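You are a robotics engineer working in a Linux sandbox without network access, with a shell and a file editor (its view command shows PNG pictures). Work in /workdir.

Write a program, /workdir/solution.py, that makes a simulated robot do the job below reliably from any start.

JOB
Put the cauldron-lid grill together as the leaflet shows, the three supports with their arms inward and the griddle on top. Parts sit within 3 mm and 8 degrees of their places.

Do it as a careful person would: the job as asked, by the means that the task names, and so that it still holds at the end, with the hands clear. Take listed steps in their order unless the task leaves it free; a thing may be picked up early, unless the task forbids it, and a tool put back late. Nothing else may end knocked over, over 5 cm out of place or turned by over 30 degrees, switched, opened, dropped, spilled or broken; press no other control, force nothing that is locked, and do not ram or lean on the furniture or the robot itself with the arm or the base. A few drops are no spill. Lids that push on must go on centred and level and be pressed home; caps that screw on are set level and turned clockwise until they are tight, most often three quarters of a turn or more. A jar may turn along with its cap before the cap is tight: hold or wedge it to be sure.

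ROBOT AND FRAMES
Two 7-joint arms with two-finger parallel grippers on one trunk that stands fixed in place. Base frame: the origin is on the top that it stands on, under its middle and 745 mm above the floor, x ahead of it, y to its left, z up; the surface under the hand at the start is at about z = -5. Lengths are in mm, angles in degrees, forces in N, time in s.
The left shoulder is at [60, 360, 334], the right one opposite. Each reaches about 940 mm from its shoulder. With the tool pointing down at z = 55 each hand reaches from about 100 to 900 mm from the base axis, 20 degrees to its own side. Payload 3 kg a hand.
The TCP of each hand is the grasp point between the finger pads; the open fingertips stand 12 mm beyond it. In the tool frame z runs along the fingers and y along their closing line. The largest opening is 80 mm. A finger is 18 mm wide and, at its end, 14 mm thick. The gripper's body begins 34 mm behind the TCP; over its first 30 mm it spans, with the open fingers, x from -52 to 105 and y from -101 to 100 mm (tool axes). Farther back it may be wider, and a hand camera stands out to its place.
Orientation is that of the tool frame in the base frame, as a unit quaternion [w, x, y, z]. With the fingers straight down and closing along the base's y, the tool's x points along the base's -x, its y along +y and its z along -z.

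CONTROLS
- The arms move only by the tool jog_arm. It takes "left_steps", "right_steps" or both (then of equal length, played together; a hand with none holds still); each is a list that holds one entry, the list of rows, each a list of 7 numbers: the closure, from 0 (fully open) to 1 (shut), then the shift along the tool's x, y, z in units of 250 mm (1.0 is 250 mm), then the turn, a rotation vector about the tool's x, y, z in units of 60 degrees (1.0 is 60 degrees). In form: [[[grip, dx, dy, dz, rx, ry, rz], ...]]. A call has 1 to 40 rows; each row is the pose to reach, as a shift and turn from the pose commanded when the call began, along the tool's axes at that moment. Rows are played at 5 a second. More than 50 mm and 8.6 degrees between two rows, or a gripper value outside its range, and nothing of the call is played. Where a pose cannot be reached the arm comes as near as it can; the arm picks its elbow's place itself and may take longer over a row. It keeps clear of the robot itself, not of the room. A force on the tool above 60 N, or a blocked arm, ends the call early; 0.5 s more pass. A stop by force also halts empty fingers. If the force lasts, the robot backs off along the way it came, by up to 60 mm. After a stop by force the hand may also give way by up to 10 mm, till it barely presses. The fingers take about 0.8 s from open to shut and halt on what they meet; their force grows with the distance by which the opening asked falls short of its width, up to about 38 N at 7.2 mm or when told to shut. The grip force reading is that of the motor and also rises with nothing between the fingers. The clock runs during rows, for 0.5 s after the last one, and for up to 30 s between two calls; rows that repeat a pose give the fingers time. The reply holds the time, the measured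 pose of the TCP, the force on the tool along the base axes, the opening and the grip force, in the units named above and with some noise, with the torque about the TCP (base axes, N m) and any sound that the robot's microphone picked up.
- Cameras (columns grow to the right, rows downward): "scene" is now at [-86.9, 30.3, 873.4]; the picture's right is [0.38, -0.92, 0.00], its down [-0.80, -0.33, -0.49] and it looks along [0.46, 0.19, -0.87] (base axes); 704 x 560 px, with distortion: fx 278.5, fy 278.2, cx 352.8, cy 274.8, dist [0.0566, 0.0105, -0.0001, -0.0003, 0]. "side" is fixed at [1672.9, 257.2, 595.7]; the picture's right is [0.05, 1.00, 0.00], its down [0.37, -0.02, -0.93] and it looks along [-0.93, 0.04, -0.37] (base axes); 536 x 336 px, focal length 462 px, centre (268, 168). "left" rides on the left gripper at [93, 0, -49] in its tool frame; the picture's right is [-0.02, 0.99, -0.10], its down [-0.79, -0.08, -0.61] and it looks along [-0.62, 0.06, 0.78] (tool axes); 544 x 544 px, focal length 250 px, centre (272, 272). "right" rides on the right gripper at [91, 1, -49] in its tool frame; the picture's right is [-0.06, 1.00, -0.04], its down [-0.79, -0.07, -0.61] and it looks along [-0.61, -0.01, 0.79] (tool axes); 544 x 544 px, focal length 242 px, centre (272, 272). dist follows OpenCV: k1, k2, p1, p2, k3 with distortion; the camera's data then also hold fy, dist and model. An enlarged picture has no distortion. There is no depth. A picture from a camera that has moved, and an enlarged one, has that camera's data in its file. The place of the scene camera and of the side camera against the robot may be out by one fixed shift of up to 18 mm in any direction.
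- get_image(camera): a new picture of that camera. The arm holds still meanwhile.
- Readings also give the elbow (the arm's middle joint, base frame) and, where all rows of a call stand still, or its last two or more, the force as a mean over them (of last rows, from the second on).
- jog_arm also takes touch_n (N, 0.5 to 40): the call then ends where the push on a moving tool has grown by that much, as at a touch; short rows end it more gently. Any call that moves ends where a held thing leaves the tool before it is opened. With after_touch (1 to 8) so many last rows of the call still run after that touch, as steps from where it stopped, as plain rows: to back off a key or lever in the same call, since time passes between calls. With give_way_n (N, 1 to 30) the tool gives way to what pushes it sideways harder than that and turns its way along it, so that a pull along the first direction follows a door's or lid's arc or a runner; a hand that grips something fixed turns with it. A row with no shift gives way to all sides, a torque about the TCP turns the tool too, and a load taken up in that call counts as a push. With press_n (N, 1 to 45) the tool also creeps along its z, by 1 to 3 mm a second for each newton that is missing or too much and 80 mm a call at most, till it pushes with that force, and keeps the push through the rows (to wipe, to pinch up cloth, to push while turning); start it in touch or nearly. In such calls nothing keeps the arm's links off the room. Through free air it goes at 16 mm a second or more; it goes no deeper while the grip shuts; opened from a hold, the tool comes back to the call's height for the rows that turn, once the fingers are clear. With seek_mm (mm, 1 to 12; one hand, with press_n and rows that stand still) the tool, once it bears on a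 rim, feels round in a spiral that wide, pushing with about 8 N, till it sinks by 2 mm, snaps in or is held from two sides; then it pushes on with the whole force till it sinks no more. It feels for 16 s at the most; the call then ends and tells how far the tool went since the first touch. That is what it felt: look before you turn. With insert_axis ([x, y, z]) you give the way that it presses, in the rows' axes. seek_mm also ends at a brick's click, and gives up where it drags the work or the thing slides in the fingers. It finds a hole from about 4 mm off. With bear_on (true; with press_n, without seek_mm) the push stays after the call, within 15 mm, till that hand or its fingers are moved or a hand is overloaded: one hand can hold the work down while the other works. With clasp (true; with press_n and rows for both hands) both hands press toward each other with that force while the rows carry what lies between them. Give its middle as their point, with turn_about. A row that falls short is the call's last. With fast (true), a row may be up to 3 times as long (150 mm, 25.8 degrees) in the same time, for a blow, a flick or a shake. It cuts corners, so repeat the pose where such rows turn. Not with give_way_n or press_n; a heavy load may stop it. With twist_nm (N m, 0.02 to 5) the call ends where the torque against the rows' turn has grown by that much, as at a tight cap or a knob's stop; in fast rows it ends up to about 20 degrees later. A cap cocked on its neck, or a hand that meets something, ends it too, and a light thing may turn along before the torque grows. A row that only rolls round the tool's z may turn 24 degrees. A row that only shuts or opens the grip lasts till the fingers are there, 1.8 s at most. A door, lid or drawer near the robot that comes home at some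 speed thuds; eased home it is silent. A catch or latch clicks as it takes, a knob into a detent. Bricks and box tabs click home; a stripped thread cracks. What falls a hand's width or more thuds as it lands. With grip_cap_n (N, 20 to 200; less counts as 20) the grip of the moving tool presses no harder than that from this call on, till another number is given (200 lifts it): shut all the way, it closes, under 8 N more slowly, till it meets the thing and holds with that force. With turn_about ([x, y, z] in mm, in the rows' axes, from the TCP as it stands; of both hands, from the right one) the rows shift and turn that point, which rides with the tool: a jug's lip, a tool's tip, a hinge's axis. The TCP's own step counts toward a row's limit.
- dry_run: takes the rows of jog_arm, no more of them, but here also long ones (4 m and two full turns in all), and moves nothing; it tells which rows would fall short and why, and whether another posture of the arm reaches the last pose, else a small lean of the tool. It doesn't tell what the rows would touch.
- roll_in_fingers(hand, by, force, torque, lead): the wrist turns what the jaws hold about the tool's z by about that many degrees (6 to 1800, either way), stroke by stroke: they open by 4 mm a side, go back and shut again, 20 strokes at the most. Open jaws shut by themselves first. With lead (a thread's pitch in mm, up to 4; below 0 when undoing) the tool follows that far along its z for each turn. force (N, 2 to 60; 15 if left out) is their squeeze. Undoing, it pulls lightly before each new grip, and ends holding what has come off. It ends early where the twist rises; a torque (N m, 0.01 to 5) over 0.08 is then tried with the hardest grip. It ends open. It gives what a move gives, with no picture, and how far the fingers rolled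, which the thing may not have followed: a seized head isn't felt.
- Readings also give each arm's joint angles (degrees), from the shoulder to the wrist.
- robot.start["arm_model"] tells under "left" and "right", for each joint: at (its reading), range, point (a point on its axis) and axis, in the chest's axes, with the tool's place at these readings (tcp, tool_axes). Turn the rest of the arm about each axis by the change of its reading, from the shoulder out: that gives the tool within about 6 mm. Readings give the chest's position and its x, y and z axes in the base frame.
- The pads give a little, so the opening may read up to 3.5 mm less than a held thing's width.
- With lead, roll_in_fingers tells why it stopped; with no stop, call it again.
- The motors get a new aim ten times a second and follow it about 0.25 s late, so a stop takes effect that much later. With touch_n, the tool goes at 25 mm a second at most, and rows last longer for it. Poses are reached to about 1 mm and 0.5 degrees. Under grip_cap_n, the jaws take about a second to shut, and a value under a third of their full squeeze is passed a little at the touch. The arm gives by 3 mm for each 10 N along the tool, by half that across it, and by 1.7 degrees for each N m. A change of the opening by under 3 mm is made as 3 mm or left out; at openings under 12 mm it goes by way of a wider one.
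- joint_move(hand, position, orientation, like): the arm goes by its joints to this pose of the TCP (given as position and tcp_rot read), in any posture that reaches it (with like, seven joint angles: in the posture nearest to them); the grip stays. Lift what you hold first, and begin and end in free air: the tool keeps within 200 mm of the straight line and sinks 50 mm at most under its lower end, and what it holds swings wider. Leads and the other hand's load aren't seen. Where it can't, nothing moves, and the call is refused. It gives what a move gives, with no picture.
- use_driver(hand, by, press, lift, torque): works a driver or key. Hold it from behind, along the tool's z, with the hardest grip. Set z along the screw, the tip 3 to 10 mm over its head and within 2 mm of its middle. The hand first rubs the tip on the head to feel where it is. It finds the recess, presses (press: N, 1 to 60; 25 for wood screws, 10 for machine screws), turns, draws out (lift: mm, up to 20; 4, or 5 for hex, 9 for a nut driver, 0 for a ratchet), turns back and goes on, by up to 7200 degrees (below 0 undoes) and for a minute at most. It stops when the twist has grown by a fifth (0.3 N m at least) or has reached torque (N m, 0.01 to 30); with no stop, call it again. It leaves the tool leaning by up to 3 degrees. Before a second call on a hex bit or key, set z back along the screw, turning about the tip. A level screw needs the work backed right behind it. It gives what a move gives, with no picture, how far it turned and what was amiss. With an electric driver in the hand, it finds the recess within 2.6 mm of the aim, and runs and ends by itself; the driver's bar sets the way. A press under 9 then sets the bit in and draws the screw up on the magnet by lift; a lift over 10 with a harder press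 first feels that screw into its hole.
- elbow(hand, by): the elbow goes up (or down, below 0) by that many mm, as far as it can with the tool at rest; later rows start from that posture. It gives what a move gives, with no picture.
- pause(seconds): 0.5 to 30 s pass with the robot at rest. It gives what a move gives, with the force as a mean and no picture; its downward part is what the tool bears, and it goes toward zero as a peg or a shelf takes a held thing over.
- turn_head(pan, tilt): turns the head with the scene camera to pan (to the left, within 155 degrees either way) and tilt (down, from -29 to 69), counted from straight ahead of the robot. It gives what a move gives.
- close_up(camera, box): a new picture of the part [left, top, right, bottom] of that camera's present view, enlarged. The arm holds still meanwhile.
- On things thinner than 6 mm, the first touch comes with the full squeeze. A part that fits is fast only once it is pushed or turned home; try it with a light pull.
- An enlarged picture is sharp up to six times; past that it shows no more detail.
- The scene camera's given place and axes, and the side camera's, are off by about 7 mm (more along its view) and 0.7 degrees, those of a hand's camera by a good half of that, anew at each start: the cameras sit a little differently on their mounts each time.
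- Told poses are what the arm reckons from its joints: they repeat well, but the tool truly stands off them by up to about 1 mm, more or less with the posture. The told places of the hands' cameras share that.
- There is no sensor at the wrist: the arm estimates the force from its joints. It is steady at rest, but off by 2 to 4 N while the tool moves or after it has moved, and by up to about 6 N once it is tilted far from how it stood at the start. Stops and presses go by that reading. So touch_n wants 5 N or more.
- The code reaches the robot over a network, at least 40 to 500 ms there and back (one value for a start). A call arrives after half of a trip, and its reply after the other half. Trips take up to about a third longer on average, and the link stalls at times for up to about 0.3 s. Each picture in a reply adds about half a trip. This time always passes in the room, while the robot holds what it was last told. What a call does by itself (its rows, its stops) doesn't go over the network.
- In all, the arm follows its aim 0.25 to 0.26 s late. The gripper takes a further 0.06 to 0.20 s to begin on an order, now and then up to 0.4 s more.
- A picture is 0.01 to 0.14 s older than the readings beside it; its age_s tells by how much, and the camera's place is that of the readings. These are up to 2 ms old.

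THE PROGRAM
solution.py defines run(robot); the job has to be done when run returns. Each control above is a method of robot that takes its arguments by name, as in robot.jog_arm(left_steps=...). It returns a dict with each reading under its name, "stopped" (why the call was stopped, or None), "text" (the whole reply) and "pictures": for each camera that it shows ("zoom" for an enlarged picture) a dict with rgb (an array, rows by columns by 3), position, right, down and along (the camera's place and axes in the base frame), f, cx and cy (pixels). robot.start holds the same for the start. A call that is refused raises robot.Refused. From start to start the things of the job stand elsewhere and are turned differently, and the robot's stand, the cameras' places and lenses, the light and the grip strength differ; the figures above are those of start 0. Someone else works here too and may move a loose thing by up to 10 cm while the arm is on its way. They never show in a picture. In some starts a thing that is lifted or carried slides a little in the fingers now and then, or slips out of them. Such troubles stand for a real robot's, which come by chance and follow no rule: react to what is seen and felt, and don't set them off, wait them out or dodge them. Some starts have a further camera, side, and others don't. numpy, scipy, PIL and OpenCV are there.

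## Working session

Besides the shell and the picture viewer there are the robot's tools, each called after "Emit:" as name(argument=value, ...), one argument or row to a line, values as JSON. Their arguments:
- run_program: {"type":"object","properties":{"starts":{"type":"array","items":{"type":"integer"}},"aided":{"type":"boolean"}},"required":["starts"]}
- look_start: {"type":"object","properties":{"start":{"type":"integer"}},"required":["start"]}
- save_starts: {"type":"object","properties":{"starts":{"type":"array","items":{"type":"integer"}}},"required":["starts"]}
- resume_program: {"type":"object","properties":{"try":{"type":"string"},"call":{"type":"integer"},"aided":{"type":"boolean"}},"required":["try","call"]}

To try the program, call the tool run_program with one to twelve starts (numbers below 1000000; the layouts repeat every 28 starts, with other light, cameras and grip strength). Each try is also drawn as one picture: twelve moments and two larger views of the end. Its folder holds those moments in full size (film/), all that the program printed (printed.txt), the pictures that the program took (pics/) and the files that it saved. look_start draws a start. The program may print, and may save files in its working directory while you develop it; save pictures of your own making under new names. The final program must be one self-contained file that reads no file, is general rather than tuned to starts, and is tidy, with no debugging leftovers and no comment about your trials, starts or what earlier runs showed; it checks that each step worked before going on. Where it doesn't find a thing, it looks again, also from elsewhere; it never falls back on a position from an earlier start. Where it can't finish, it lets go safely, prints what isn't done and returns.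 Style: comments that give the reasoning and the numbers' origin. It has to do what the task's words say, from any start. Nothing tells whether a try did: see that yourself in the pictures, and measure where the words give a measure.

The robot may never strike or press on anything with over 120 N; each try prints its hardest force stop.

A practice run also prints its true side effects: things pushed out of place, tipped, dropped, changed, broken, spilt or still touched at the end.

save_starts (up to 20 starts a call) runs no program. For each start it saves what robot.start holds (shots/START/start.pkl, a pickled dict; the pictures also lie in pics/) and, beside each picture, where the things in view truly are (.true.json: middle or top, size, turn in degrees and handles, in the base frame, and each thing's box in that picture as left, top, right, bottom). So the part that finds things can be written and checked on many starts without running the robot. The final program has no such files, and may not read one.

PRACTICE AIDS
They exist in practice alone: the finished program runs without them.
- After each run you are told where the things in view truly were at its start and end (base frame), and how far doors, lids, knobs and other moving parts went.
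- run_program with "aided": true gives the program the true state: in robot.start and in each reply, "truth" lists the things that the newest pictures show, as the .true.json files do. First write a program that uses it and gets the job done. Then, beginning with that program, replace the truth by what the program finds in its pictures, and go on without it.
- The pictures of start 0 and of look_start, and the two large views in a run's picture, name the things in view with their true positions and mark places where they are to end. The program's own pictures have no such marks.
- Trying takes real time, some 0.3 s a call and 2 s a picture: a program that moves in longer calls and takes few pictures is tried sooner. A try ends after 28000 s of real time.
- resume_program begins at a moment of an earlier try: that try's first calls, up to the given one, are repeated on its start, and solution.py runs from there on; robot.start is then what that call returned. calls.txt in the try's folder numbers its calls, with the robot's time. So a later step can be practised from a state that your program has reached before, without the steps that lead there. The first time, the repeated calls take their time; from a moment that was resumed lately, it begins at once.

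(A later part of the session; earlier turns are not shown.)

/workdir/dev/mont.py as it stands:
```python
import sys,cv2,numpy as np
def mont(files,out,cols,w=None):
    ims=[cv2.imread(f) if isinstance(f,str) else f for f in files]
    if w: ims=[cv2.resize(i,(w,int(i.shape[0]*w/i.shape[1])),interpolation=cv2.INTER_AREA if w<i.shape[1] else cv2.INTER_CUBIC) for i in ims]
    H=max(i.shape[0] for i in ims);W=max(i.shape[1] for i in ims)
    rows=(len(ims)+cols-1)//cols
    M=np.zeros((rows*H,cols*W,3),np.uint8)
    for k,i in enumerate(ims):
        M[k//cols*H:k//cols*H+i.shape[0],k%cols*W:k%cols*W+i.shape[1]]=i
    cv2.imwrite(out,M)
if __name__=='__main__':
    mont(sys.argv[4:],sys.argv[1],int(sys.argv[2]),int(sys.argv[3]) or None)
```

```bash
cd /workdir && cat src/40_vision.py src/45_find.py
```

```text
# ------------------------------------------------------------------ fitting shapes to pictures

def log_colour(rgb):
    """Logarithms make contrast count alike in bright and dim light; 20 keeps black's grain down."""
    return np.log(rgb + 20)


def sample(image, pixels):
    return cv2.remap(image, pixels.astype(np.float32), None, cv2.INTER_LINEAR,
                     borderMode=cv2.BORDER_REPLICATE)


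def balanced(directions, count):
    """Indices that pick all directions about equally often, so that a shape's short
    sides count as much as its long ones and a mere long line is not taken for it."""
    weight = np.cumsum(1 / (2 + (np.maximum(directions @ directions.T, 0) ** 4).sum(1)))
    return np.searchsorted(weight, weight[-1] * (np.arange(count) + 0.5) / count)


class View:
    """A picture with its pinhole camera."""

    def __init__(self, rgb, camera, f, centre):
        self.rgb, self.camera, self.f, self.centre = rgb, camera, f, np.asarray(centre, float)
        self.size = np.array(rgb.shape[1::-1])
        self.image = cv2.GaussianBlur(rgb.astype(np.float32), (0, 0), 1.0)
        self.screens = []  # (shape, pose) of whatever may stand in the way
        self.fields = {}

    @classmethod
    def of(cls, picture):
        axes = np.array([picture["right"], picture["down"], picture["along"]]).T
        camera = pose(picture["position"], Rotation.from_matrix(axes).as_matrix())
        # The told centre counts from the picture's corner, arrays from a pixel's middle.
        return cls(picture["rgb"], camera, picture["f"], [picture["cx"] - 0.5, picture["cy"] - 0.5])

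    def pixels(self, seen):
        return seen[..., :2] / np.maximum(seen[..., 2:], 1.0) * self.f + self.centre

    def project(self, points):
        return self.pixels(apply(inv(self.camera), points))

    def per_mm(self, points):
        return self.f / max(np.median(apply(inv(self.camera), points)[..., 2]), 50)

    def contains(self, pixels):
        return ((pixels > 3) & (pixels < self.size - 4)).all(-1)

    def shows(self, points):
        """Which points of the base frame lie in the picture with no screen before them."""
        free = self.contains(self.project(points))
        for shape, at in self.screens:
            back = inv(at)
            free[free] = ~shape.hides(apply(back, self.camera[:3, 3]), apply(back, points[free]))
        return free

    def edges(self, shape, at, step, whole=False):
        """The shape's visible edge points, their pixels, and the edges' normals there."""
        seen = inv(self.camera) @ at
        eye = inv(seen)[:3, 3]
        edges = shape.edges(eye, step)
        edges = edges[~shape.hides(eye, edges[:, :3])]
        edges = edges if whole else edges[self.shows(apply(at, edges[:, :3]))]
        pixels = self.pixels(apply(seen, edges[:, :3]))
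        along = unit(self.pixels(apply(seen, edges[:, :3] + 0.1 * edges[:, 3:])) - pixels)
        return edges[:, :3], pixels, along[:, ::-1] * [1, -1]

    def outline(self, shape, at, width):
        """Pairs of points, that far (mm) inside and outside the shape's silhouette."""
        eye = apply(inv(at), self.camera[:3, 3])
        edges = shape.edges(eye, 4.0)
        rays = unit(edges[:, :3] - eye)
        pairs = edges[:, None, :3] + unit(np.cross(edges[:, 3:], rays))[:, None] * [[width], [-width]]
        inside = shape.hides(eye, (eye + 3 * (pairs - eye)).reshape(-1, 3)).reshape(-1, 2)
        pairs[inside[:, 1]] = pairs[inside[:, 1], ::-1]
        return pairs[inside.sum(1) == 1]

    def standout(self, inner, outer):
        """Near 1 where the inner pixels share a colour that the outer ones lack, else near 0."""
        inner, outer = (log_colour(sample(self.image, pixels)) for pixels in (inner, outer))
        own = np.median(inner, 1, keepdims=True)
        return np.tanh((norm(outer - own, axis=2) - norm(inner - own, axis=2)) / 0.3).mean(1)

    def match(self, pixels, normals, band):
        """How far along its normal each point's edge lies, and how sure that is (0 to 1).

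        Every step of colour within the band (px) votes, by its contrast and its nearness."""
        stride = max(1.0, band / 8)
        reach = np.ceil(2.5 * band / stride) + 6
        s = np.arange(-reach, reach + 1) * stride
        line = pixels[:, None] + s[:, None] * normals[:, None]
        along = (normals[:, ::-1] * [1, -1])[:, None]
        strips = [sample(self.image, line + d * along) for d in (-6, -4, -2, 0, 2, 4, 6)]
        colour = np.mean(strips, 0)
        slope = norm(colour[:, 3:-1] - colour[:, 1:-3], axis=2)
        before, peak, after = slope[:, :-2], slope[:, 1:-1], slope[:, 2:]
        top = (peak > before) & (peak >= after)
        at = s[3:-3] + stride * top * (after - before) / np.maximum(2 * (2 * peak - before - after), 1e-6)
        across = norm(log_colour(colour[:, 5:-1]) - log_colour(colour[:, 1:-5]), axis=2)
        oblique = norm(log_colour(strips[-1]) - log_colour(strips[0]), axis=2)[:, 3:-3]
        grain = min(np.quantile(across, 0.2), 0.03)
        contrast = top * np.maximum(across - 0.4 * np.maximum(oblique - 3 * grain, 0) - grain, 0)
        vote = contrast ** 2 / (contrast ** 2 + (0.04 + 2 * grain) ** 2) * np.exp(-0.5 * (at / band) ** 2)
        share = (vote * contrast ** 0.25) ** 3 + 1e-12
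        return (share * at).sum(1) / share.sum(1), vote.max(1)

    def field(self, blur):
        """Each pixel's edge direction as a doubled angle, of length near 1 on a clear edge."""
        blur = round(max(blur, 1.0) * 2) / 2
        if blur not in self.fields:
            image = log_colour(cv2.GaussianBlur(self.image, (0, 0), blur))
            # A blurred step's slope, times 2.5 blurs, is the step's height.
            gy, gx = (g * 2.5 * np.hypot(blur, 1.5) for g in np.gradient(image, axis=(0, 1)))
            field = np.dstack([(gx * gx - gy * gy).sum(2), 2 * (gx * gy).sum(2)])
            field /= (gx * gx + gy * gy).sum(2, keepdims=True) + 0.1 ** 2
            field[[0, -1]] = field[:, [0, -1]] = 0
            self.fields[blur] = field.astype(np.float32)
        return self.fields[blur]


def search(view, shape, probes, tint, poses, reach, step):
    """Slides each pose over the table, up to reach either way, till the shape's edges lie
    on edges of the picture. Returns (score, pose) of the best places, the best first."""
    ticks = np.arange(-round(reach / step), round(reach / step) + 1) * step
    grid = np.stack(np.meshgrid(ticks, ticks, 0.0), -1).reshape(-1, 3)
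    shifts = (grid @ view.camera[:3, :3])[:, None]
    back, hits = inv(view.camera), []
    for at in poses:
        pixels = view.pixels(apply(back @ at, probes) + shifts)
        alive = np.arange(len(grid))
        if tint:
            alive = alive[(tint(log_colour(sample(view.image, pixels))) & view.contains(pixels)).mean(1) > 0.7]
        if not len(alive):
            continue
        typical = moved(at, grid[alive].mean(0))
        points, _, normals = view.edges(shape, typical, 4.0, whole=True)
        pairs = apply(back @ at, view.outline(shape, typical, step))
        if len(points) < 20 or len(pairs) < 8:
            continue
        seen = apply(back @ at, points)
        field = view.field(0.5 * step * view.per_mm(apply(at, points)))
        doubled = np.c_[normals[:, 0] ** 2 - normals[:, 1] ** 2, 2 * normals.prod(1)]
        outward = unit(pairs[:, 1] - pairs[:, 0])
        for count in (16, 50, 200):  # a few points weed most places out
            some, ends = balanced(doubled, count), balanced(outward, count)
            score = (sample(field, view.pixels(seen[some] + shifts[alive])) * doubled[some]).sum(2).mean(1)
            score += 0.5 * view.standout(*(view.pixels(pairs[ends, i] + shifts[alive]) for i in (0, 1)))
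            best = np.argsort(-score)[:max(len(alive) // 8, 30)]
            alive, score = alive[best], score[best]
        for _ in range(3):
            if len(alive):
                hits.append((float(score[0]), moved(at, grid[alive[0]])))
                apart = norm(grid[alive] - grid[alive[0]], axis=1) > 20
                alive, score = alive[apart], score[apart]
    return sorted(hits, key=lambda hit: -hit[0])


def fit(sights, doubt, widths):
    """Least-squares fit of shapes' edges to pictures.

    Each sight is (view, shape, place), where place(x) gives the shape's pose for the
    unknowns x; doubt is how far each unknown may be from zero. The band in which edges
    are sought narrows through widths (mm). Returns x and the share of edges found."""
    doubt = np.asarray(doubt, float)
    x, found = np.zeros(len(doubt)), []
    for width in widths:
        lhs, rhs, found = np.diag(doubt ** -2.0), -x / doubt ** 2, []
        for view, shape, place in sights:
            at = place(x)
            points, pixels, normals = view.edges(shape, at, 2.0)
            if len(points) < 8:
                continue
            band = max(width * view.per_mm(apply(at, points)), 1.0)
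            offset, sure = view.match(pixels, normals, band)
            rates = np.array([((view.project(apply(place(x + d), points)) - pixels) * normals).sum(1)
                              for d in np.diag(doubt * 1e-3)]).T / (doubt * 1e-3)
            # Neighbouring points err together, so each counts for less than its band says.
            weight = sure / (2 * band) ** 2
            lhs += rates.T @ (rates * weight[:, None])
            rhs += rates.T @ (weight * offset)
            found.append(sure)
        x = x + np.linalg.solve(lhs, rhs)
    return x, float(np.concatenate(found).mean()) if found else 0.0


# ------------------------------------------------------------------ finding things

@dataclass(eq=False)
class Thing:
    kind: Kind
    at: np.ndarray
    scale: float
    found: float = 0  # the share of its edges that showed

    @property
    def shape(self):
        return self.kind.shape.scaled(self.scale)

    @property
    def points(self):
        return apply(self.at, self.shape.points)

    @property
    def place(self):
        return self.at[:3, 3]


def sized(at, scale):
    return at @ np.diag([scale, scale, scale, 1.0])


def refine(view, shape, at, doubt, widths=(2.5, 2, 1.5, 1, 0.7, 0.5, 0.35)):
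    """(share of edges found, pose) after a fit of shift and turn, each held by its doubt."""
    def place(x):
        return moved(at, x[:3], x[3:])
    x, found = fit([(view, shape, place)], doubt, widths)
    return found, place(x)


def best_of(fits):
    return max(fits, key=lambda f: f[0], default=(0.0, None))


def varied(hits, each, total):
    """The best poses of a search, with only so many of them at any one spot."""
    taken = []
    for _, at in hits:
        if len(taken) < total and sum(norm((at - other)[:3, 3]) < 20 for other in taken) < each:
            taken.append(at)
    return taken


def find_body(view):
    """The body in an overview: first its square deck, then which way round its sockets stand."""
    def standing(x, y, yaw, scale):
        return sized(pose([x, y, TABLE_GUESS + DECK_HEIGHT * scale], [0, 0, yaw]), scale)

    scales, fits = np.arange(0.83, 1.15, 0.06), []
    decks = search(view, DECK, GRILL.probes, red,
                   [standing(450, 0, yaw, scale) for scale in scales for yaw in range(0, 90, 5)], 450, 6)
    for _, deck in decks[:3]:
        poses = [standing(*deck[:2, 3], heading(deck[:, 0]) + quarter + turn, scale)
                 for scale in np.r_[scales, scales + 0.03] for quarter in (0, 90, 180, 270) for turn in (-2, 0, 2)]
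        for _, at in search(view, BODY, GRILL.probes, red, poses, 24, 3)[:2]:
            def place(x, first=np.r_[at[:2, 3], heading(at[:, 0]), norm(at[:, 0])]):
                return standing(*first + x)
            x, found = fit([(view, BODY, place)], [8, 8, 4, 0.05], (3, 2, 1.5, 1, 0.7))
            fits.append((found, place(x)))
    found, at = best_of(fits)
    if found < 0.5:  # the right way round gives about 0.7, a wrong one 0.4
        return None
    scale = norm(at[:, 0])
    return Thing(GRILL, sized(at, 1 / scale), scale, found)


def resting_poses(kind, scale, table):
    """The ways in which a part may be laid out, at x = y = 0."""
    board = table + BOARD_HEIGHT * scale
    if kind is SUPPORT:  # it stands loosely in a holder, and its arm tips it by about 3 degrees
        return [pose([0, 0, board], [0, 0, yaw]) @ pose(turn=[0, -2.8, 0]) for yaw in range(0, 360, 10)]
    poses = [pose([0, 0, board]), pose([0, 0, table])]
    radius = scale * kind.shape.points[:, 0].max()
    for span in (1.1, 1.7):  # or it leans from the table onto a board's edge, so many radii away
        tilt = np.degrees(np.arcsin((board - table) / (span * radius)))
        poses += [pose([0, 0, table + (board - table) / span], apply(spin(yaw), [tilt, 0, 0]))
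                  for yaw in range(0, 360, 45)]
    return poses


def likeness(view, shape, at):
    """How well the picture bears the shape out: about 1 for a part in plain sight."""
    points, pixels, normals = view.edges(shape, at, 2.0)
    pairs = apply(at, view.outline(shape, at, 1.5))
    pairs = view.project(pairs[view.shows(pairs.mean(1))])
    if len(points) < 20 or len(pairs) < 8:
        return 0.0
    sure = view.match(pixels, normals, max(0.4 * view.per_mm(apply(at, points)), 1.0))[1]
    some = balanced(np.c_[normals[:, 0] ** 2 - normals[:, 1] ** 2, 2 * normals.prod(1)], 400)
    pairs = pairs[balanced(unit(pairs[:, 1] - pairs[:, 0]), 200)]
    in_sight = view.shows(apply(at, shape.points)).mean()
    return (sure[some].mean() + 0.5 * view.standout(pairs[None, :, 0], pairs[None, :, 1])[0]) * in_sight ** 0.25


def find_parts(view, kind, scale, poses, middles, reach):
    """The places near the middles where the picture shows a part of this kind, the best first."""
    shape = (PEGLESS if kind is SUPPORT and poses[0][2, 2] > 0.9 else kind.shape).scaled(scale)
    poses = [moved(at, [x, y, 0]) for at in poses for x, y, *_ in middles]
    things, lean = [], 1.5 if kind is SUPPORT else 4
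    step = 5 if kind in (PAN, GRIDDLE) else 3
    for at in varied(search(view, shape, scale * np.array(kind.probes), kind.tint, poses, reach, step), 4, 32):
        at = refine(view, shape, at, [5, 5, 2, lean, lean, 8])[1]
        things.append(Thing(kind, at, scale, likeness(view, shape, at)))
    things.sort(key=lambda thing: -thing.found)
    return [thing for i, thing in enumerate(things)
            if all(norm(thing.place - other.place) > 20 for other in things[:i])]


def same_spot(view, thing, other):
    """Whether two sightings are of one and the same thing in the picture."""
    middles = np.array([thing.points.mean(0), other.points.mean(0)])
    a, b = view.project(middles)
    return norm(a - b) < 22 * view.per_mm(middles)


def find_leaflet(view, middle, table):
    """The leaflet's stand, as an obstacle. It has a size of its own."""
    poses = [sized(pose([*middle[:2], table], [0, 0, yaw]) @ pose([300, 0, 0]), scale)
             for yaw in range(0, 360, 3) for scale in (0.96, 1.0, 1.04)]  # it faces the work
    fits = []
    for at in varied(search(view, LEAFLET_FOOT, LEAFLET.probes, pale, poses, 420, 10), 2, 16):
        def place(x, at=at):
            return sized(moved(at, [x[0], x[1], 0], [0, 0, x[2]]), 1 + x[3])
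        x, found = fit([(view, LEAFLET.shape, place)], [10, 10, 3, 0.04], (6, 5, 4, 3, 2.5))
        fits.append((found, place(x)))
    found, at = best_of(fits)
    if found < 0.58:
        return None
    scale = norm(at[:, 0])
    return Thing(LEAFLET, sized(at, 1 / scale), scale, found)


def find_again(view, body, reach):
    """(share of edges found, pose) of the body, sought near where it was."""
    poses = [moved(body.at, UP * rise, UP * turn) for rise in (-24, -12, 0, 12, 24) for turn in range(-30, 31, 3)]
    hits = search(view, body.shape, body.scale * np.array(GRILL.probes), None, poses, reach, 4)
    return best_of(refine(view, body.shape, at, [5, 5, 10, 0.5, 0.5, 3], (4, 3, 2, 1.5, 1, 0.7, 0.5))
                   for at in varied(hits, 3, 6))
```

```bash
cd /workdir && cat src/50_arm.py src/55_calib.py src/60_plan.py
```

```text
# ------------------------------------------------------------------ the arms

class Setback(Exception):
    """A step did not work out; the job looks again and tries anew."""


FINGERS_DOWN = pose(turn=[0, 180, 0])  # the hand's camera is then on the side of -x
ROW_TIME = 0.2
HIGH = 350  # a TCP this high clears the leaflet (270 mm) even where a joint move sags by 50


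def downward(yaw, pitch=0, at=(0, 0, 0)):
    """A tool pose with the fingers down; pitch leans it so that its camera's side rises."""
    return pose(at) @ spin(yaw) @ FINGERS_DOWN @ pose(turn=[0, pitch, 0])


class Arm:
    def __init__(self, robot, side):
        self.robot, self.side = robot, side
        start, model = robot.start, robot.start["arm_model"][side]
        chest = pose(start["chest position"], np.transpose(start["chest axes"]))
        self.zero, self.limits = np.array(model["at"]), np.array(model["range"], float)
        self.pivots = apply(chest, model["point"])
        self.axes = unit(model["axis"]) @ chest[:3, :3].T
        self.zero_tool = chest @ pose(model["tcp"], turn_vector(np.transpose(model["tool_axes"])))
        self.shoulder = self.pivots[0]
        self.outward = np.sign(self.shoulder[1])
        self.read(start)
        self.opening = float(np.clip(self.gap, 0, 80))
        self.wide = View.of(start["pictures"][side])
        self.mount = inv(self.tool) @ self.wide.camera  # as told
        self.mount_error = np.eye(4)  # as found by calibration
        self.parked = False

    def read(self, reply):
        w, x, y, z = reply[f"{self.side}_tcp_rot"]
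        self.tool = pose(reply[f"{self.side}_position"], Rotation.from_quat([x, y, z, w]).as_matrix())
        self.joints = np.array(reply[f"{self.side}_joint angles"], float)
        self.gap = reply[f"{self.side}_finger_gap"]
        self.force = np.array(reply[f"{self.side}_ft_force"], float)
        self.stopped = reply["stopped"]

    # Kinematics, for many poses at once.

    def forward(self, joints):
        """The tool's poses, and the joints' places and axes."""
        m = np.tile(np.eye(4), (len(joints), 1, 1))
        pivots, axes = [], []
        for pivot, axis, angle in zip(self.pivots, self.axes, (joints - self.zero).T):
            pivots.append(m[:, :3, :3] @ pivot + m[:, :3, 3])
            axes.append(m[:, :3, :3] @ axis)
            m[:, :3, :3] = m[:, :3, :3] @ turn_matrix(np.outer(angle, axis))
            m[:, :3, 3] = pivots[-1] - m[:, :3, :3] @ pivot
        return m @ self.zero_tool, np.stack(pivots, 1), np.stack(axes, 1)

    def solve(self, tools):
        """Joint angles with the elbow up, and how far they are from a limit (below 0: no reach)."""
        tools = np.array(tools)
        low, high = self.limits.T.copy()
        low[3] = 28  # the elbow is straight at 27 degrees
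        joints = np.tile([0.0, 10, 0, 120, 0, 50, 0], (len(tools), 1))
        joints[:, 0] = heading((tools[:, :3, 3] - self.shoulder).T) * self.axes[0, 2]
        rest = inv(self.forward(joints)[0]) @ tools
        roll = np.arctan2(rest[:, 1, 0] - rest[:, 0, 1], rest[:, 0, 0] + rest[:, 1, 1])
        joints[:, 6] = np.degrees(roll) * (self.axes[6] @ self.zero_tool[:3, 2])
        for steps_left in range(30, 0, -1):
            now, pivots, axes = self.forward(joints)
            # 300 mm of shift weigh as much as a radian of turn.
            error = np.c_[(tools - now)[:, :3, 3] / 300, np.radians(turn_vector(tools @ inv(now)))]
            rates = np.concatenate([np.cross(axes, now[:, None, :3, 3] - pivots) / 300, axes], 2)
            undo = rates @ inv(rates.transpose(0, 2, 1) @ rates + 1e-3 * np.eye(6))
            wish = np.zeros_like(joints)
            wish[:, 2] = -0.3 * np.radians(joints[:, 2]) * (steps_left > 5)
            left = error - np.einsum("nj,njk->nk", wish, rates)
            change = np.degrees(wish + np.einsum("njk,nk->nj", undo, left))
            joints += change * np.minimum(1, 25 / (abs(change).max(1, keepdims=True) + 1e-9))
            joints[:, :6] = np.clip(joints[:, :6], low[:6], high[:6])
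        middle = self.limits[6].mean()
        joints[:, 6] = (joints[:, 6] - middle + 180) % 360 - 180 + middle
        margin = np.minimum(joints - low, high - joints).min(1)
        return joints, np.where(norm(error, axis=1) * 300 < 0.5, margin, -1)

    # Moves. Rows count from the measured pose, so each move also mends the last one's error.

    def play(self, tools, **options):
        """Plays tool poses as rows; says whether they ran to their end."""
        self.parked = False
        for first in range(0, len(tools), 40):
            rows, last = [], np.zeros(3)
            for tool in tools[first:first + 40]:
                step = inv(self.tool) @ tool
                turn = turn_vector(step)
                if norm(turn - last) > 180:  # past half a turn the vector flips over
                    turn -= 360 * unit(turn)
                rows.append([1 - self.opening / 80, *(step[:3, 3] / 250), *(turn / 60)])
                last = turn
            self.read(self.robot.jog_arm(**{f"{self.side}_steps": [np.array(rows).tolist()]}, **options))
            if self.stopped:
                return False
        return True

    def line(self, goal, speed, **options):
        """Goes straight toward the goal at an even speed (mm/s); says whether nothing stopped it."""
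        shift, turn = goal[:3, 3] - self.tool[:3, 3], turn_vector(goal @ inv(self.tool))
        count = int(max(norm(shift) / (speed * ROW_TIME), norm(turn) / 6)) + 1
        return self.play([moved(self.tool, shift * t, turn * t)
                          for t in np.arange(1, count + 1) / count], **options)

    def move(self, goal, speed=120, **options):
        """A straight move that has to arrive."""
        self.line(goal, speed, **options)
        self.expect(goal)

    def glide(self, goal):
        """A long straight move with a soft start and end, on which the wrist turns the way
        round that its limits allow."""
        joints, margin = self.solve([goal])
        if margin[0] < 0:
            raise Setback(f"the {self.side} hand can't reach there")
        start, shift = self.tool[:3, 3], goal[:3, 3] - self.tool[:3, 3]
        for count in itertools.count(int(norm(shift) / 28) + 2):
            ease = 0.5 - 0.5 * np.cos(np.linspace(0, np.pi, count + 1))[:, None]
            way = self.forward(self.joints + ease * (joints[0] - self.joints))[0]
            if norm(turn_vector(way[1:] @ inv(way[:-1])), axis=1).max() < 7:
                break
        way[:, :3, 3] = start + ease * shift
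        way[-1] = goal
        # A call turns less than half a turn, beyond which a rotation vector is ill-behaved.
        turned = np.cumsum(norm(turn_vector(way[1:] @ inv(way[:-1])), axis=1))
        leg = turned // (turned[-1] / (turned[-1] // 150 + 1) + 1e-6)
        for i in np.unique(leg):
            if not self.play(way[1:][leg == i]):
                break
        self.expect(goal)

    def expect(self, goal):
        miss = inv(goal) @ self.tool
        if self.stopped or norm(miss[:3, 3]) > 4 or norm(turn_vector(miss)) > 3:
            raise Setback(f"the {self.side} hand did not arrive ({self.stopped or 'it fell short'})")

    def rise(self, height=HIGH):
        """Goes up to the height; a stretched arm draws in on the way."""
        if self.tool[2, 3] < height - 5:
            inward = unit((self.shoulder - self.tool[:3, 3]) * [1, 1, 0])
            goals = [moved(self.tool, UP * (height - self.tool[2, 3]) + inward * d) for d in (0, 40, -40, 100)]
            self.line(goals[np.argmax(self.solve(goals)[1] > 3)], 200)

    def travel(self, goal):
        """Takes the empty hand to the goal over the top of everything. The joint move also
        brings the elbow back up, as it drifts during rows."""
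        self.rise()
        over = moved(goal, UP * max(HIGH - goal[2, 3], 0))
        joints, margin = self.solve([over])
        x, y, z, w = Rotation.from_matrix(over[:3, :3]).as_quat().tolist()
        try:
            self.parked = False
            self.read(self.robot.joint_move(hand=self.side, position=over[:3, 3].tolist(),
                                            orientation=[w, x, y, z], like=joints[0].tolist()))
        except self.robot.Refused:
            self.glide(over)
        if goal[2, 3] < HIGH:
            self.move(goal, 200)

    def park(self):
        """Out to its own side: clear of the other arm, the scene camera's view and the booths."""
        if not self.parked:
            yaw = 45 * self.outward
            self.rise(450)
            self.travel(downward(yaw, at=self.shoulder * [1, 1, 0] + apply(spin(yaw), [520, 0, 550])))
            self.parked = True

    def grip(self, opening):
        self.opening = float(np.clip(opening, 0, 80))
        self.play([self.tool])

    def eye(self, tool):
        """The camera's pose at a pose of the tool."""
        return tool @ self.mount @ self.mount_error

    def look(self, points, margin):
        """An enlarged picture of the points, with a margin (mm) round them."""
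        seen = apply(inv(self.eye(self.tool)), points)
        pixels = self.wide.pixels(seen)
        pad = margin * self.wide.f / np.maximum(seen[:, 2:], 30)
        low = np.clip((pixels - pad).min(0), 0, self.wide.size)
        high = np.clip((pixels + pad).max(0), 0, self.wide.size)
        half = np.clip((high - low).max(), self.wide.size.min() / 6, self.wide.size.min() - 2) / 2
        middle = np.clip((low + high) / 2, half, self.wide.size - half)
        reply = self.robot.close_up(camera=self.side, box=[int(v) for v in (*middle - half, *middle + half)])
        view = View.of(reply["pictures"]["zoom"])
        # The camera's pose is told with more digits than the tool's.
        self.tool = view.camera @ inv(self.mount)
        view.camera = self.eye(self.tool)
        view.screens = [(Shape([PALM, *fingers(round(self.gap)).solids]), self.tool)]
        return view


def overview(robot):
    """One sharp picture of all that the arms can reach, pieced together from six enlargements."""
    robot.turn_head(pan=0, tilt=60)
    wide = View.of(robot.get_image(camera="scene")["pictures"]["scene"])
    f, centre, size = 1200.0, np.array([920.0, 520.0]), (1840, 1080)
    total, weights = np.zeros((size[1], size[0], 3), np.float32), np.full(size[::-1], 1e-6, np.float32)
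    for middle in itertools.product((-0.48, 0, 0.48), (-0.2, 0.23)):  # as tangents of the view angle
        corners = np.clip((middle + np.outer([-1, 1], [0.3, 0.24])) * wide.f + wide.centre, 0, wide.size)
        reply = robot.close_up(camera="scene", box=[int(v) for v in corners.ravel()])
        tile = View.of(reply["pictures"]["zoom"])
        warp = np.c_[np.eye(2) * f / tile.f, centre - tile.centre * f / tile.f]
        fade = np.outer(*(np.minimum(np.arange(n), np.arange(n)[::-1]) for n in tile.size[::-1]))
        weight = cv2.warpAffine(fade.astype(np.float32), warp, size)
        total += cv2.warpAffine(tile.rgb, warp, size) * weight[..., None]
        weights += weight
    return View((total / weights[..., None]).astype(np.uint8), wide.camera, f, centre)


def calibrate(arm, body):
    """Finds how the hand's camera truly sits, and the body's true place and size, from
    pictures of the body at several distances and turns of the wrist. Returns the body."""
    bearing, sightings = heading(body.place - arm.shoulder), []
    for turn, pitch, distance in ((0, 0, 390), (0, 0, 210), (90, 20, 300), (90, 0, 200), (180, 0, 210)):
        # The body lies 25 degrees off the fingers' line, where they don't hide it.
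        aim = arm.mount[:3, 3] + apply(pose(turn=[0, -25, 0]), UP * distance)
        tool = downward(bearing - arm.outward * turn, pitch, body.place) @ pose(-aim)
        if arm.solve([tool])[1][0] < 3:
            continue
        (arm.glide if sightings else arm.travel)(tool)
        view = arm.look(body.points, 40)
        found, at = find_again(view, body, 60)
        if found < 0.45:
            raise Setback(f"the {arm.side} hand's camera doesn't find the grill's body")
        at = refine(view, body.shape, at, [5, 5, 10, 1, 1, 1], (1, 0.7, 0.5, 0.35, 0.35))[1]
        points, pixels, _ = view.edges(body.shape, at, 6.0)
        sightings.append((view, arm.tool @ arm.mount, points, pixels))
        body = Thing(GRILL, pose(at[:3, 3], [0, 0, heading(at[:, 0])]), body.scale)

    def misses(x):
        at, error = sized(moved(body.at, x[:3], x[3:6]), 1 + x[6] / 100), pose(x[7:10], x[10:])
        return np.concatenate([(view.pixels(apply(inv(told @ error) @ at, points)) - pixels).ravel()
                               / view.per_mm(body.place) for view, told, points, pixels in sightings])

    # The weak pull toward zero only matters if some of the poses were out of reach.
    x = least_squares(lambda x: np.r_[misses(x), 0.02 * x[7:]], np.zeros(13)).x
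    if len(sightings) < 3 or misses(x).std() > 0.5:  # they agree to 0.1 mm while the body stays put
        raise Setback("the pictures of the grill's body don't agree")
    arm.mount_error = pose(x[7:10], x[10:])
    return Thing(GRILL, moved(body.at, x[:3], x[3:6]), body.scale * (1 + x[6] / 100))


# ------------------------------------------------------------------ planning a grasp

PITCHES = (0, 10, -10, 20, -20, 28, -28, 35, 42)


@dataclass
class Plan:
    arm: Arm
    grasp: np.ndarray  # the tool in the part's frame
    width: float
    seat: np.ndarray  # the part's place in the body's frame
    cost: float

    @property
    def opening(self):
        return min(round(self.width) + 18, 80)


def grasps(thing):
    """(hold, tool pose in the part's frame) for all ways to take it."""
    for hold, pitch in itertools.product(thing.kind.holds, PITCHES):
        tool = downward(0, pitch) @ pose([0, 0, -PAD_MIDDLE])
        tips = apply(tool, [(x, 0, z) for x, z in FINGERTIP])[:, 2].min()
        point = thing.scale * np.array(hold.point)
        point[2] = max(point[2], thing.scale * hold.ledge + 1.0 - tips)
        for turn in hold.spins:
            yield hold, pose(point) @ spin(turn) @ tool


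def strain(margin):
    """The cost of coming this near (degrees) to a joint's limit."""
    return np.where(margin < 2, np.inf, 0.3 * np.maximum(22 - margin, 0) ** 2)


def room(shape, at, obstacles):
    """The least distance from the shape to any of the obstacles, each (shape, pose); 30 at most."""
    points = apply(at, shape.points)
    low, high, least = points.min(0) - 30, points.max(0) + 30, 30.0
    for other, other_at in obstacles:
        points = apply(other_at, other.points)
        if (points.max(0) > low).all() and (points.min(0) < high).all():
            least = min(least, gap_between(shape, at, other, other_at))
    return least


def crowding(tool, opening, obstacles, table):
    """The cost of how near the hand comes to other things on its way down to this pose."""
    jaws = fingers(opening)
    least = min(room(shape, moved(tool, UP * rise), obstacles) - spare
                for rise in (0, 25, 60) for shape, spare in ((jaws, 0), (HAND_REST, 3)))
    least = min(least, apply(tool, HAND_REST.points)[:, 2].min() - table - 2 * BOARD_HEIGHT)
    if least < 1 or apply(tool, jaws.points)[:, 2].min() < table:
        return np.inf
    return 0.6 * max(9 - least, 0) ** 2 + 0.2 * (30 - least)


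def plan_grasp(thing, arms, body, seats, obstacles, table, failures):
    """The easiest grasp with which a hand can both take the part and set it in one of the seats."""
    holds, tools = zip(*grasps(thing))
    tools, options = np.array(tools), []
    picks, puts = thing.at @ tools, body.at @ np.array(seats)[:, None] @ tools
    lean = np.degrees(np.arccos(np.clip(-picks[:, 2, 2], -1, 1)) + np.arccos(np.clip(-tools[:, 2, 2], -1, 1))
                      + abs(np.arcsin(picks[:, 2, 1]))) / 2
    costs = lean + [hold.cost for hold in holds]
    for failed in failures:  # another line for the fingers may do better
        near = norm(picks[:, :3, 3] - failed[:3, 3], axis=1) < 20
        costs += 40 * near * (picks[:, :3, 1] @ failed[:3, 1]) ** 4
    for arm in arms:
        joints, margin = arm.solve(picks)
        margin = np.minimum(margin, arm.solve(pose(UP * 150) @ picks)[1])
        put_joints, put_margin = arm.solve(puts.reshape(-1, 4, 4))
        put_margin = np.minimum(put_margin, arm.solve(pose(UP * 130) @ puts.reshape(-1, 4, 4))[1])
        for i in np.flatnonzero(np.isfinite(strain(margin))):
            # A round part may go in at any turn: that of any grasp with the same lean.
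            alike = [i] if thing.kind is SUPPORT else np.flatnonzero(norm(tools[:, 2] - tools[i, 2], axis=1) < 1e-6)
            for s, j in itertools.product(range(len(seats)), alike):
                n = s * len(tools) + j
                roll = abs(put_joints[n, 6] - joints[i, 6]) + abs(joints[i, 6] - arm.joints[6])
                cost = costs[i] + strain(margin[i]) + strain(put_margin[n]) + 0.03 * roll
                options.append((cost, arm, i, s, j))

    @functools.cache
    def crowded(i, s, opening):
        if gap_between(HAND_REST, tools[i], thing.shape, np.eye(4)) < 2:
            return np.inf
        return crowding(picks[i] if s is None else puts[s, i], opening, obstacles, table)

    best = None
    for cost, arm, i, s, j in sorted(options, key=lambda option: option[0]):
        if cost >= (best.cost if best else np.inf):
            break
        plan = Plan(arm, tools[i], thing.scale * holds[i].width, seats[s] @ tools[j] @ inv(tools[i]), cost)
        plan.cost += crowded(i, None, plan.opening) + crowded(j, s, plan.opening)
        if plan.cost < (best.cost if best else np.inf):
            best = plan
    if best is None:
        raise Setback(f"neither hand can take the {thing.kind.name} as it lies")
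    return best
```

```bash
cd /workdir && cat src/70_job.py dev/hooks.py dev/lib.py
```

```text
# ------------------------------------------------------------------ the job

TOUCH = 7  # N; the force reading is off by up to 4 N in motion
LEAST_LIKENESS = 0.5
# Where to try next (tool x and y, mm) after landing on a rim. The fits leave 0.5 mm a side,
# and the camera is surer across its view (y) than along it (x).
TRIALS = [(0, 0), (0, 0), (0.6, 0), (-0.6, 0), (0, 0.5), (0, -0.5), (1.2, 0), (-1.2, 0),
          (0.7, 0.7), (-0.7, -0.7), (0.7, -0.7), (-0.7, 0.7), (1.9, 0), (-1.9, 0)]


class Job:
    def __init__(self, robot):
        self.robot = robot
        self.arms = [Arm(robot, side) for side in ("left", "right")]
        self.fixtures = [(MAST, np.eye(4))] + [(ARM_BASE, pose(arm.shoulder * [1, 1, 0])) for arm in self.arms]
        self.body = self.leaflet = None
        self.loose, self.placed = [], []
        self.failures = []  # tool poses of grasps that went wrong

    @property
    def table(self):
        return self.body.place[2] - DECK_HEIGHT * self.body.scale

    def obstacles(self, but=None):
        things = [self.body, self.leaflet, *self.loose, *self.placed]
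        return self.fixtures + [(thing.shape, thing.at) for thing in things if thing and thing is not but]

    def to_do(self):
        return STEPS[len(self.placed):]

    def clear_view(self, but=None):
        for arm in self.arms:
            if arm is not but:
                arm.park()

    # Looking.

    def get_bearings(self):
        """Finds the body and calibrates both hands' cameras on it."""
        self.clear_view()
        body = find_body(overview(self.robot))
        if body is None:
            raise Setback("the grill's body is not in sight")
        for arm in self.arms:
            self.clear_view(but=arm)
            body = calibrate(arm, body)
        self.body = body

    def survey(self):
        """Finds all parts that are still to go on."""
        self.clear_view()
        view, body = overview(self.robot), self.body
        seen = refine(view, body.shape, find_again(view, body, 40)[1], [15, 15, 15, 0.7, 0.7, 2])[1]
        view.camera = body.at @ inv(seen) @ view.camera
        view.screens = self.fixtures + [(thing.shape, thing.at) for thing in (body, *self.placed)]
        self.leaflet = self.leaflet or find_leaflet(view, body.place, self.table)
        middles = [body.place + [x, y, 0] for x, y in itertools.product(range(-480, 481, 240), repeat=2)
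                   if np.hypot(x, y) < 600]
        wanted, self.loose = self.to_do(), []
        seen = [thing for kind in set(wanted) for thing in
                find_parts(view, kind, body.scale, resting_poses(kind, body.scale, self.table), middles, 120)]
        for thing in sorted(seen, key=lambda thing: -thing.found):
            if (thing.kind in wanted and thing.found > LEAST_LIKENESS
                    and not any(same_spot(view, thing, other) for other in self.loose)):
                wanted.remove(thing.kind)
                self.loose.append(thing)

    def view_of(self, arm, points, margin, but=None):
        view = arm.look(points, margin)
        view.screens += self.obstacles(but)
        return view

    def sight(self, arm, thing, reaches):
        """Finds a loose part with the hand's camera: first where it was, then farther round."""
        for reach in reaches:
            view = self.view_of(arm, thing.points, reach, but=thing)
            poses = resting_poses(thing.kind, thing.scale, self.table) + [moved(thing.at, -thing.place * [1, 1, 0])]
            for seen in find_parts(view, thing.kind, thing.scale, poses, [thing.place], reach):
                others = [other for other in self.loose + self.placed if other is not thing]
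                if seen.found > LEAST_LIKENESS and not any(same_spot(view, seen, other) for other in others):
                    thing.at = seen.at
                    return
        self.loose.remove(thing)
        raise Setback(f"the {thing.kind.name} is no longer where it was")

    def move_body(self, at):
        for thing in self.placed:
            thing.at = at @ inv(self.body.at) @ thing.at
        self.body.at = at

    def sight_body(self, arm):
        body = self.body
        view = self.view_of(arm, body.points, 10, but=body)
        found, at = refine(view, body.shape, body.at, [3, 3, 1, 0.1, 0.1, 1])
        if found < 0.45:
            found, at = find_again(arm.look(body.points, 110), body, 120)
        if found < 0.45:
            raise Setback("the grill's body is no longer where it was")
        self.move_body(at)

    def sight_held(self, arm, thing, held):
        """The part's pose in the tool frame. The pads fix it across them; along them it may slide and pivot."""
        tool = arm.tool
        view = arm.look(apply(tool @ held, thing.shape.points), 6)

        def place(x):
            return arm.tool @ pose(x[:3], x[3:]) @ held
        x, found = fit([(view, thing.shape, place)], [3, 0.5, 3, 0.5, 5, 0.5], (3, 2.5, 2, 1.5, 1, 0.7, 0.5, 0.35, 0.25))
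        return inv(arm.tool) @ place(x)

    # Handling.

    def seats(self, kind):
        """The free places for this kind of part, in the body's frame."""
        scale = self.body.scale
        if kind is not SUPPORT:
            return [pose(UP * kind.seat * scale)]
        seats = [pose(scale * socket[:3, 3], socket) for socket in SOCKETS]
        return [seat for seat in seats
                if all(norm(thing.place - (self.body.at @ seat)[:3, 3]) > 20 for thing in self.placed)]

    def plan(self, thing, arms):
        return plan_grasp(thing, arms, self.body, self.seats(thing.kind), self.obstacles(but=thing),
                          self.table, self.failures)

    def carry_height(self, thing):
        """How far the part's foot has to be up to pass over everything else."""
        return 15 + max(other.points[:, 2].max() for other in (self.body, *self.loose, *self.placed)
                        if other is not thing)

    def check_grip(self, arm, thing, plan):
        if not plan.width - 6 < arm.gap < plan.width + 3:
            raise Setback(f"the {thing.kind.name} is not in the fingers")

    def pick(self, thing):
        plan = self.plan(thing, self.arms)
        arm = plan.arm
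        self.clear_view(but=arm)
        arm.opening = 80
        arm.travel(moved(thing.at @ plan.grasp, UP * 150))
        self.sight(arm, thing, (30, 130))
        plan = self.plan(thing, [arm])
        arm.opening = plan.opening
        arm.glide(moved(thing.at @ plan.grasp, UP * 150))
        way = thing.at[:3, 2] if thing.kind is SUPPORT else UP
        arm.move(moved(thing.at @ plan.grasp, way * 60))
        self.sight(arm, thing, (9,))
        tool = self.nearest_grasp(thing, plan, arm.tool)
        self.failures.append(tool)
        arm.move(moved(tool, way * 45))
        arm.move(tool, 25, touch_n=TOUCH)
        arm.grip(0)
        self.check_grip(arm, thing, plan)
        self.failures.pop()
        arm.move(moved(arm.tool, way * 25), 30)
        arm.move(moved(arm.tool, UP * (self.carry_height(thing) - thing.place[2] - 25)), 100)
        self.check_grip(arm, thing, plan)
        return plan

    def nearest_grasp(self, thing, plan, tool):
        """A round part's turn about its axis is free: take the one that suits the tool."""
        if thing.kind is not SUPPORT:
            thing.at = thing.at @ spin(heading((inv(thing.at) @ tool @ inv(plan.grasp))[:, 0]))
        return thing.at @ plan.grasp

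    def lookout(self, arm, thing, held):
        """A tool pose near the present one from which the camera sees the body past the held part."""
        body, aside = self.body, -unit(arm.tool[:3, 0] * [1, 1, 0])
        marks = apply(body.at, body.shape.points)
        tools = [moved(arm.tool, aside * shift + UP * rise) for rise in (0, 50) for shift in range(0, 201, 25)]
        worth = np.where(arm.solve(tools)[1] > 5, 0.0, -np.inf)
        for i, tool in enumerate(tools):
            arm.wide.camera, arm.wide.screens = arm.eye(tool), [(thing.shape, tool @ held)]
            worth[i] += min(arm.wide.shows(marks).mean(), 0.5) - norm((tool - arm.tool)[:3, 3]) / 2000
            if min(room(shape, at, self.obstacles(but=thing))
                   for shape, at in ((HAND_REST, tool), (thing.shape, tool @ held))) < 8:
                worth[i] -= 1
        return tools[np.argmax(worth)]

    def aim(self, arm, thing, seat):
        """The seat's pose, from a close picture of the pin or socket that leads to it."""
        guide = self.placed[1] if thing.kind in (RING, CAP) else self.body
        target = self.body.at @ seat
        if thing.kind in (PAN, GRIDDLE):  # they hide their seats, but have wide chamfers to find them by
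            return target
        view = self.view_of(arm, apply(target, [UP * thing.kind.lead / 2]), 20 if thing.kind is SUPPORT else 40, but=guide)
        found, at = refine(view, guide.shape, guide.at, [1, 1, 0.1, 0.02, 0.02, 0.02], (1, 0.7, 0.5, 0.35, 0.25))
        if found < 0.3:
            raise Setback(f"the seat of the {thing.kind.name} is not where it was")
        if guide is self.body:
            return at @ seat
        return pose([*at[:2, 3], target[2, 3]], target)

    def place(self, thing, plan):
        arm, held, lead = plan.arm, inv(plan.grasp), thing.kind.lead * thing.scale
        target = self.body.at @ plan.seat

        def over(height, offset=(0, 0)):
            across = unit(arm.tool[:3, 1] * [1, 1, 0])
            return moved(target, UP * height + offset[0] * np.cross(UP, across) + offset[1] * across) @ inv(held)

        def go(move, tool):
            move(tool)
            thing.at = arm.tool @ held
            self.check_grip(arm, thing, plan)

        high = max(self.carry_height(thing) - target[2, 3], lead + 15)
        go(arm.glide, over(high))
        go(arm.move, self.lookout(arm, thing, held))
        self.sight_body(arm)
        target = self.body.at @ plan.seat
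        go(arm.move, over(high))
        for offset in TRIALS:
            go(arm.move, over(lead + (20 if thing.kind in (SUPPORT, PAN, GRIDDLE) else 50)))
            held = self.sight_held(arm, thing, held)
            thing.at = arm.tool @ held
            target = self.aim(arm, thing, plan.seat)
            if thing.kind is not SUPPORT:
                target = target @ spin(heading((inv(target) @ thing.at)[:, 0]))
            for height in (8, 4, 2):
                arm.move(over(lead + height, offset), 40)
            arm.line(over(lead - 4, offset), 8, touch_n=TOUCH) and arm.line(over(-0.5, offset), 12, touch_n=TOUCH)
            self.check_grip(arm, thing, plan)
            if (arm.tool @ held - target)[2, 3] < 2:
                break
        else:
            raise Setback(f"the {thing.kind.name} doesn't go into its seat")
        arm.grip(plan.opening)
        thing.at = target
        arm.move(moved(arm.tool, UP * 45), 60)
        arm.opening = 80
        arm.move(moved(arm.tool, UP * 75))
        self.verify(arm, thing, target)

    def verify(self, arm, thing, target):
        view = self.view_of(arm, thing.points, 15, but=thing)
        found, thing.at = refine(view, thing.shape, target, [3, 3, 3, 3, 3, 3])
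        miss = inv(target) @ thing.at
        if found < 0.3 or norm(miss[:3, 3]) > 2.5 or angle_between(miss[:3, 2], UP) > 6:
            raise Setback(f"the {thing.kind.name} doesn't sit right")
        self.loose.remove(thing)
        self.placed.append(thing)

    def step(self):
        if self.body is None:
            return self.get_bearings()
        kind = self.to_do()[0]
        if not any(thing.kind is kind for thing in self.loose):
            self.survey()
        things = [thing for thing in self.loose if thing.kind is kind]
        if not things:
            raise Setback(f"the {kind.name} is not in sight")
        thing = min(things, key=lambda thing: norm(thing.place - self.body.place))
        self.place(thing, self.pick(thing))


def run(robot):
    job = Job(robot)
    try:
        while job.to_do():
            job.step()
    except (Setback, robot.Refused) as setback:
        print(setback)
    job.clear_view()


# ======== dev hooks
import time as _time, pickle as _pickle, traceback as _tb, sys as _sys
np.set_printoptions(precision=2, suppress=True, linewidth=200)
_T0=_time.time(); _N=[0]; _JOB=[None]
def _log(*a): print('[%4.0f]'%(_time.time()-_T0),*a)
def _pp(m): return '%s %s'%(m[:3,3].round(2),turn_vector(m).round(2))
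def _save(view,items,label):
    im=view.rgb[:,:,::-1].copy()
    for shape,at in items:
        for p in view.edges(shape,at,2.0)[1]: cv2.circle(im,(int(round(p[0]*8)),int(round(p[1]*8))),6,(0,255,0),-1,cv2.LINE_AA,3)
    _N[0]+=1
    cv2.putText(im,'%d %s'%(_N[0],label),(5,22),0,.7,(255,255,0),2)
    cv2.imwrite('v%03d.jpg'%_N[0],im)
    sol=lambda sh:next((n for n,k in globals().items() if isinstance(k,Kind) and k.shape.solids is sh.solids or isinstance(k,Shape) and k.solids is sh.solids),'HAND')
    _pickle.dump(dict(png=cv2.imencode('.png',view.rgb)[1],cam=(view.camera,view.f,view.centre),label=label,items=[(sol(s),s.scale,a) for s,a in items],screens=[(sol(s),s.scale,a) for s,a in view.screens],gap=getattr(view,'gap',0)),open('v%03d.pkl'%_N[0],'wb'))
    return _N[0]
_fit=fit
def fit(sights,doubt,widths):
    x,found=_fit(sights,doubt,widths)
    f=_sys._getframe(1); name=f.f_code.co_name
    if name=='refine': name=f.f_back.f_code.co_name
    if not name.startswith(('find_','<')):
        n=[_save(v,[(s,p(x))],'%s %.2f'%(name,found)) for v,s,p in sights]
        _log('  fit',name,n,'found %.2f'%found,x)
    return x,found
_find_parts=find_parts
def find_parts(view,kind,*a,**k):
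    r=_find_parts(view,kind,*a,**k)
    n=_save(view,[(t.shape,t.at) for t in r[:1]],kind.name+' %.2f'%(r[0].found if r else 0)) if view.size[0]<1000 else '-'
    _log('  find',kind.name,n,*['%.2f %s tilt %.0f;'%(t.found,t.place.round(1),angle_between(t.at[:3,2],UP)) for t in r[:4 if kind is SUPPORT else 2]])
    return r
def _wrap(cls,name,before=None,after=None):
    old=getattr(cls,name)
    def new(self,*a,**k):
        if before: before(self,*a,**k)
        r=old(self,*a,**k)
        if after: after(r,self,*a,**k)
        return r
    setattr(cls,name,new)
def _played(r,arm,tools,**o):
    e=arm.tool[:3,3]-tools[-1][:3,3]
    _log('    %s n%d ->%s err %s rot %.1f gap %.1f F %s'%(arm.side[0],len(tools),tools[-1][:3,3].round(1),e.round(1),norm(turn_vector(inv(tools[-1])@arm.tool)),arm.gap,arm.force.round(0)),o or '',(arm.stopped or '')[:110])
_wrap(Arm,'play',after=_played)
_wrap(Arm,'look',after=lambda r,arm,*a,**k:setattr(r,'gap',arm.gap))
_wrap(Arm,'travel',after=lambda r,arm,*a:_log('   travel',arm.side,arm.joints.round()))
_wrap(Job,'plan',after=lambda r,j,t,*a,**k:_log(' plan',t.kind.name,r.arm.side,'cost %.1f width %.1f pitch %.0f yaw %.0f'%(r.cost,r.width,np.degrees(np.arcsin(r.grasp[2,0])),heading(-(t.at@r.grasp)[:,0])),'seat',_pp(r.seat)))
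_wrap(Job,'step',before=lambda j:_log('STEP',j.to_do()[0].name))
_overview=overview
_OV=[None]
def overview(robot):
    _OV[0]=_overview(robot); return _OV[0]
_wrap(Job,'survey',after=lambda r,j,*a:_log('survey',_save(_OV[0],[(t.shape,t.at) for t in [j.body,j.leaflet,*j.loose] if t],'survey'),[(t.kind.name,round(float(t.found),2)) for t in j.loose],'leaflet',bool(j.leaflet)))
_calibrate=calibrate
def calibrate(arm,body):
    b=_calibrate(arm,body); _log('calibrated',arm.side,_pp(arm.mount_error),'body',_pp(b.at),'%.4f'%b.scale); return b
_si=Setback.__init__
def _sinit(self,*a):
    _si(self,*a); _log('SETBACK',*a)
Setback.__init__=_sinit
_run=run
def run(robot):
    try: _run(robot)
    except Exception: _tb.print_exc(file=_sys.stdout)
    _log('END')
    print('\n'*3000)
import sys,glob,pickle,time,re
sys.path.insert(0,'/workdir/dev')
for _f in sorted(glob.glob('/workdir/src/[1-9]*.py')):
    exec(compile(open(_f).read(),_f,'exec'))
from mont import mont
np.set_printoptions(precision=2,suppress=True,linewidth=160)
KINDS={k.name:k for k in STEPS}; KINDS['cauldron lid griddle']=GRIDDLE; KINDS['grill body']=GRILL
def mosaics(starts=None):
    fs=sorted(glob.glob('/workdir/runs/01[012]_start*/data.pkl'),key=lambda f:int(re.findall(r'start(\d+)',f)[0]))
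    for f in fs:
        s=int(re.findall(r'start(\d+)',f)[0])
        if starts and s not in starts: continue
        d=pickle.load(open(f,'rb'))
        yield s,View(*d["view"]),d.get("truth0",d["truth"])
def draw(view,items,im=None,col=(0,255,0),up=1):
    if im is None: im=cv2.resize(view.rgb[:,:,::-1],None,fx=up,fy=up,interpolation=cv2.INTER_CUBIC)
    for shape,at in items:
        _,px,_=view.edges(shape,at,2.0)
        for p in px: cv2.circle(im,tuple(int(round(((v+.5)*up-.5))) for v in p),0 if up<2 else 1,col,-1)
    return im
def corrected(v,truth):
    b=find_body(v); t=[t for t in truth if t['name']=='grill body'][0]
    k=t['size'][1]/214.4; table=t['foot_top_z'][0]
    c=apply(pose(t['centre'],[0,0,t['yaw']]),[0,4.2,0]); true=pose([c[0],c[1],table+52*k],[0,0,t['yaw']])
    f,seen=refine(v,BODY.scaled(k),b.at,[15,15,15,.7,.7,2],(4,3,2,1.5,1,.7))
    v.camera=true@inv(seen)@v.camera
    return true,k,table
def crop(view,pts,m=30,up=3):
    px=view.project(pts); lo=np.clip(px.min(0)-m,0,view.size).astype(int); hi=np.clip(px.max(0)+m,0,view.size).astype(int)
    w=View(view.rgb[lo[1]:hi[1],lo[0]:hi[0]],view.camera,view.f,view.centre-lo); w.screens=view.screens
    return w
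```

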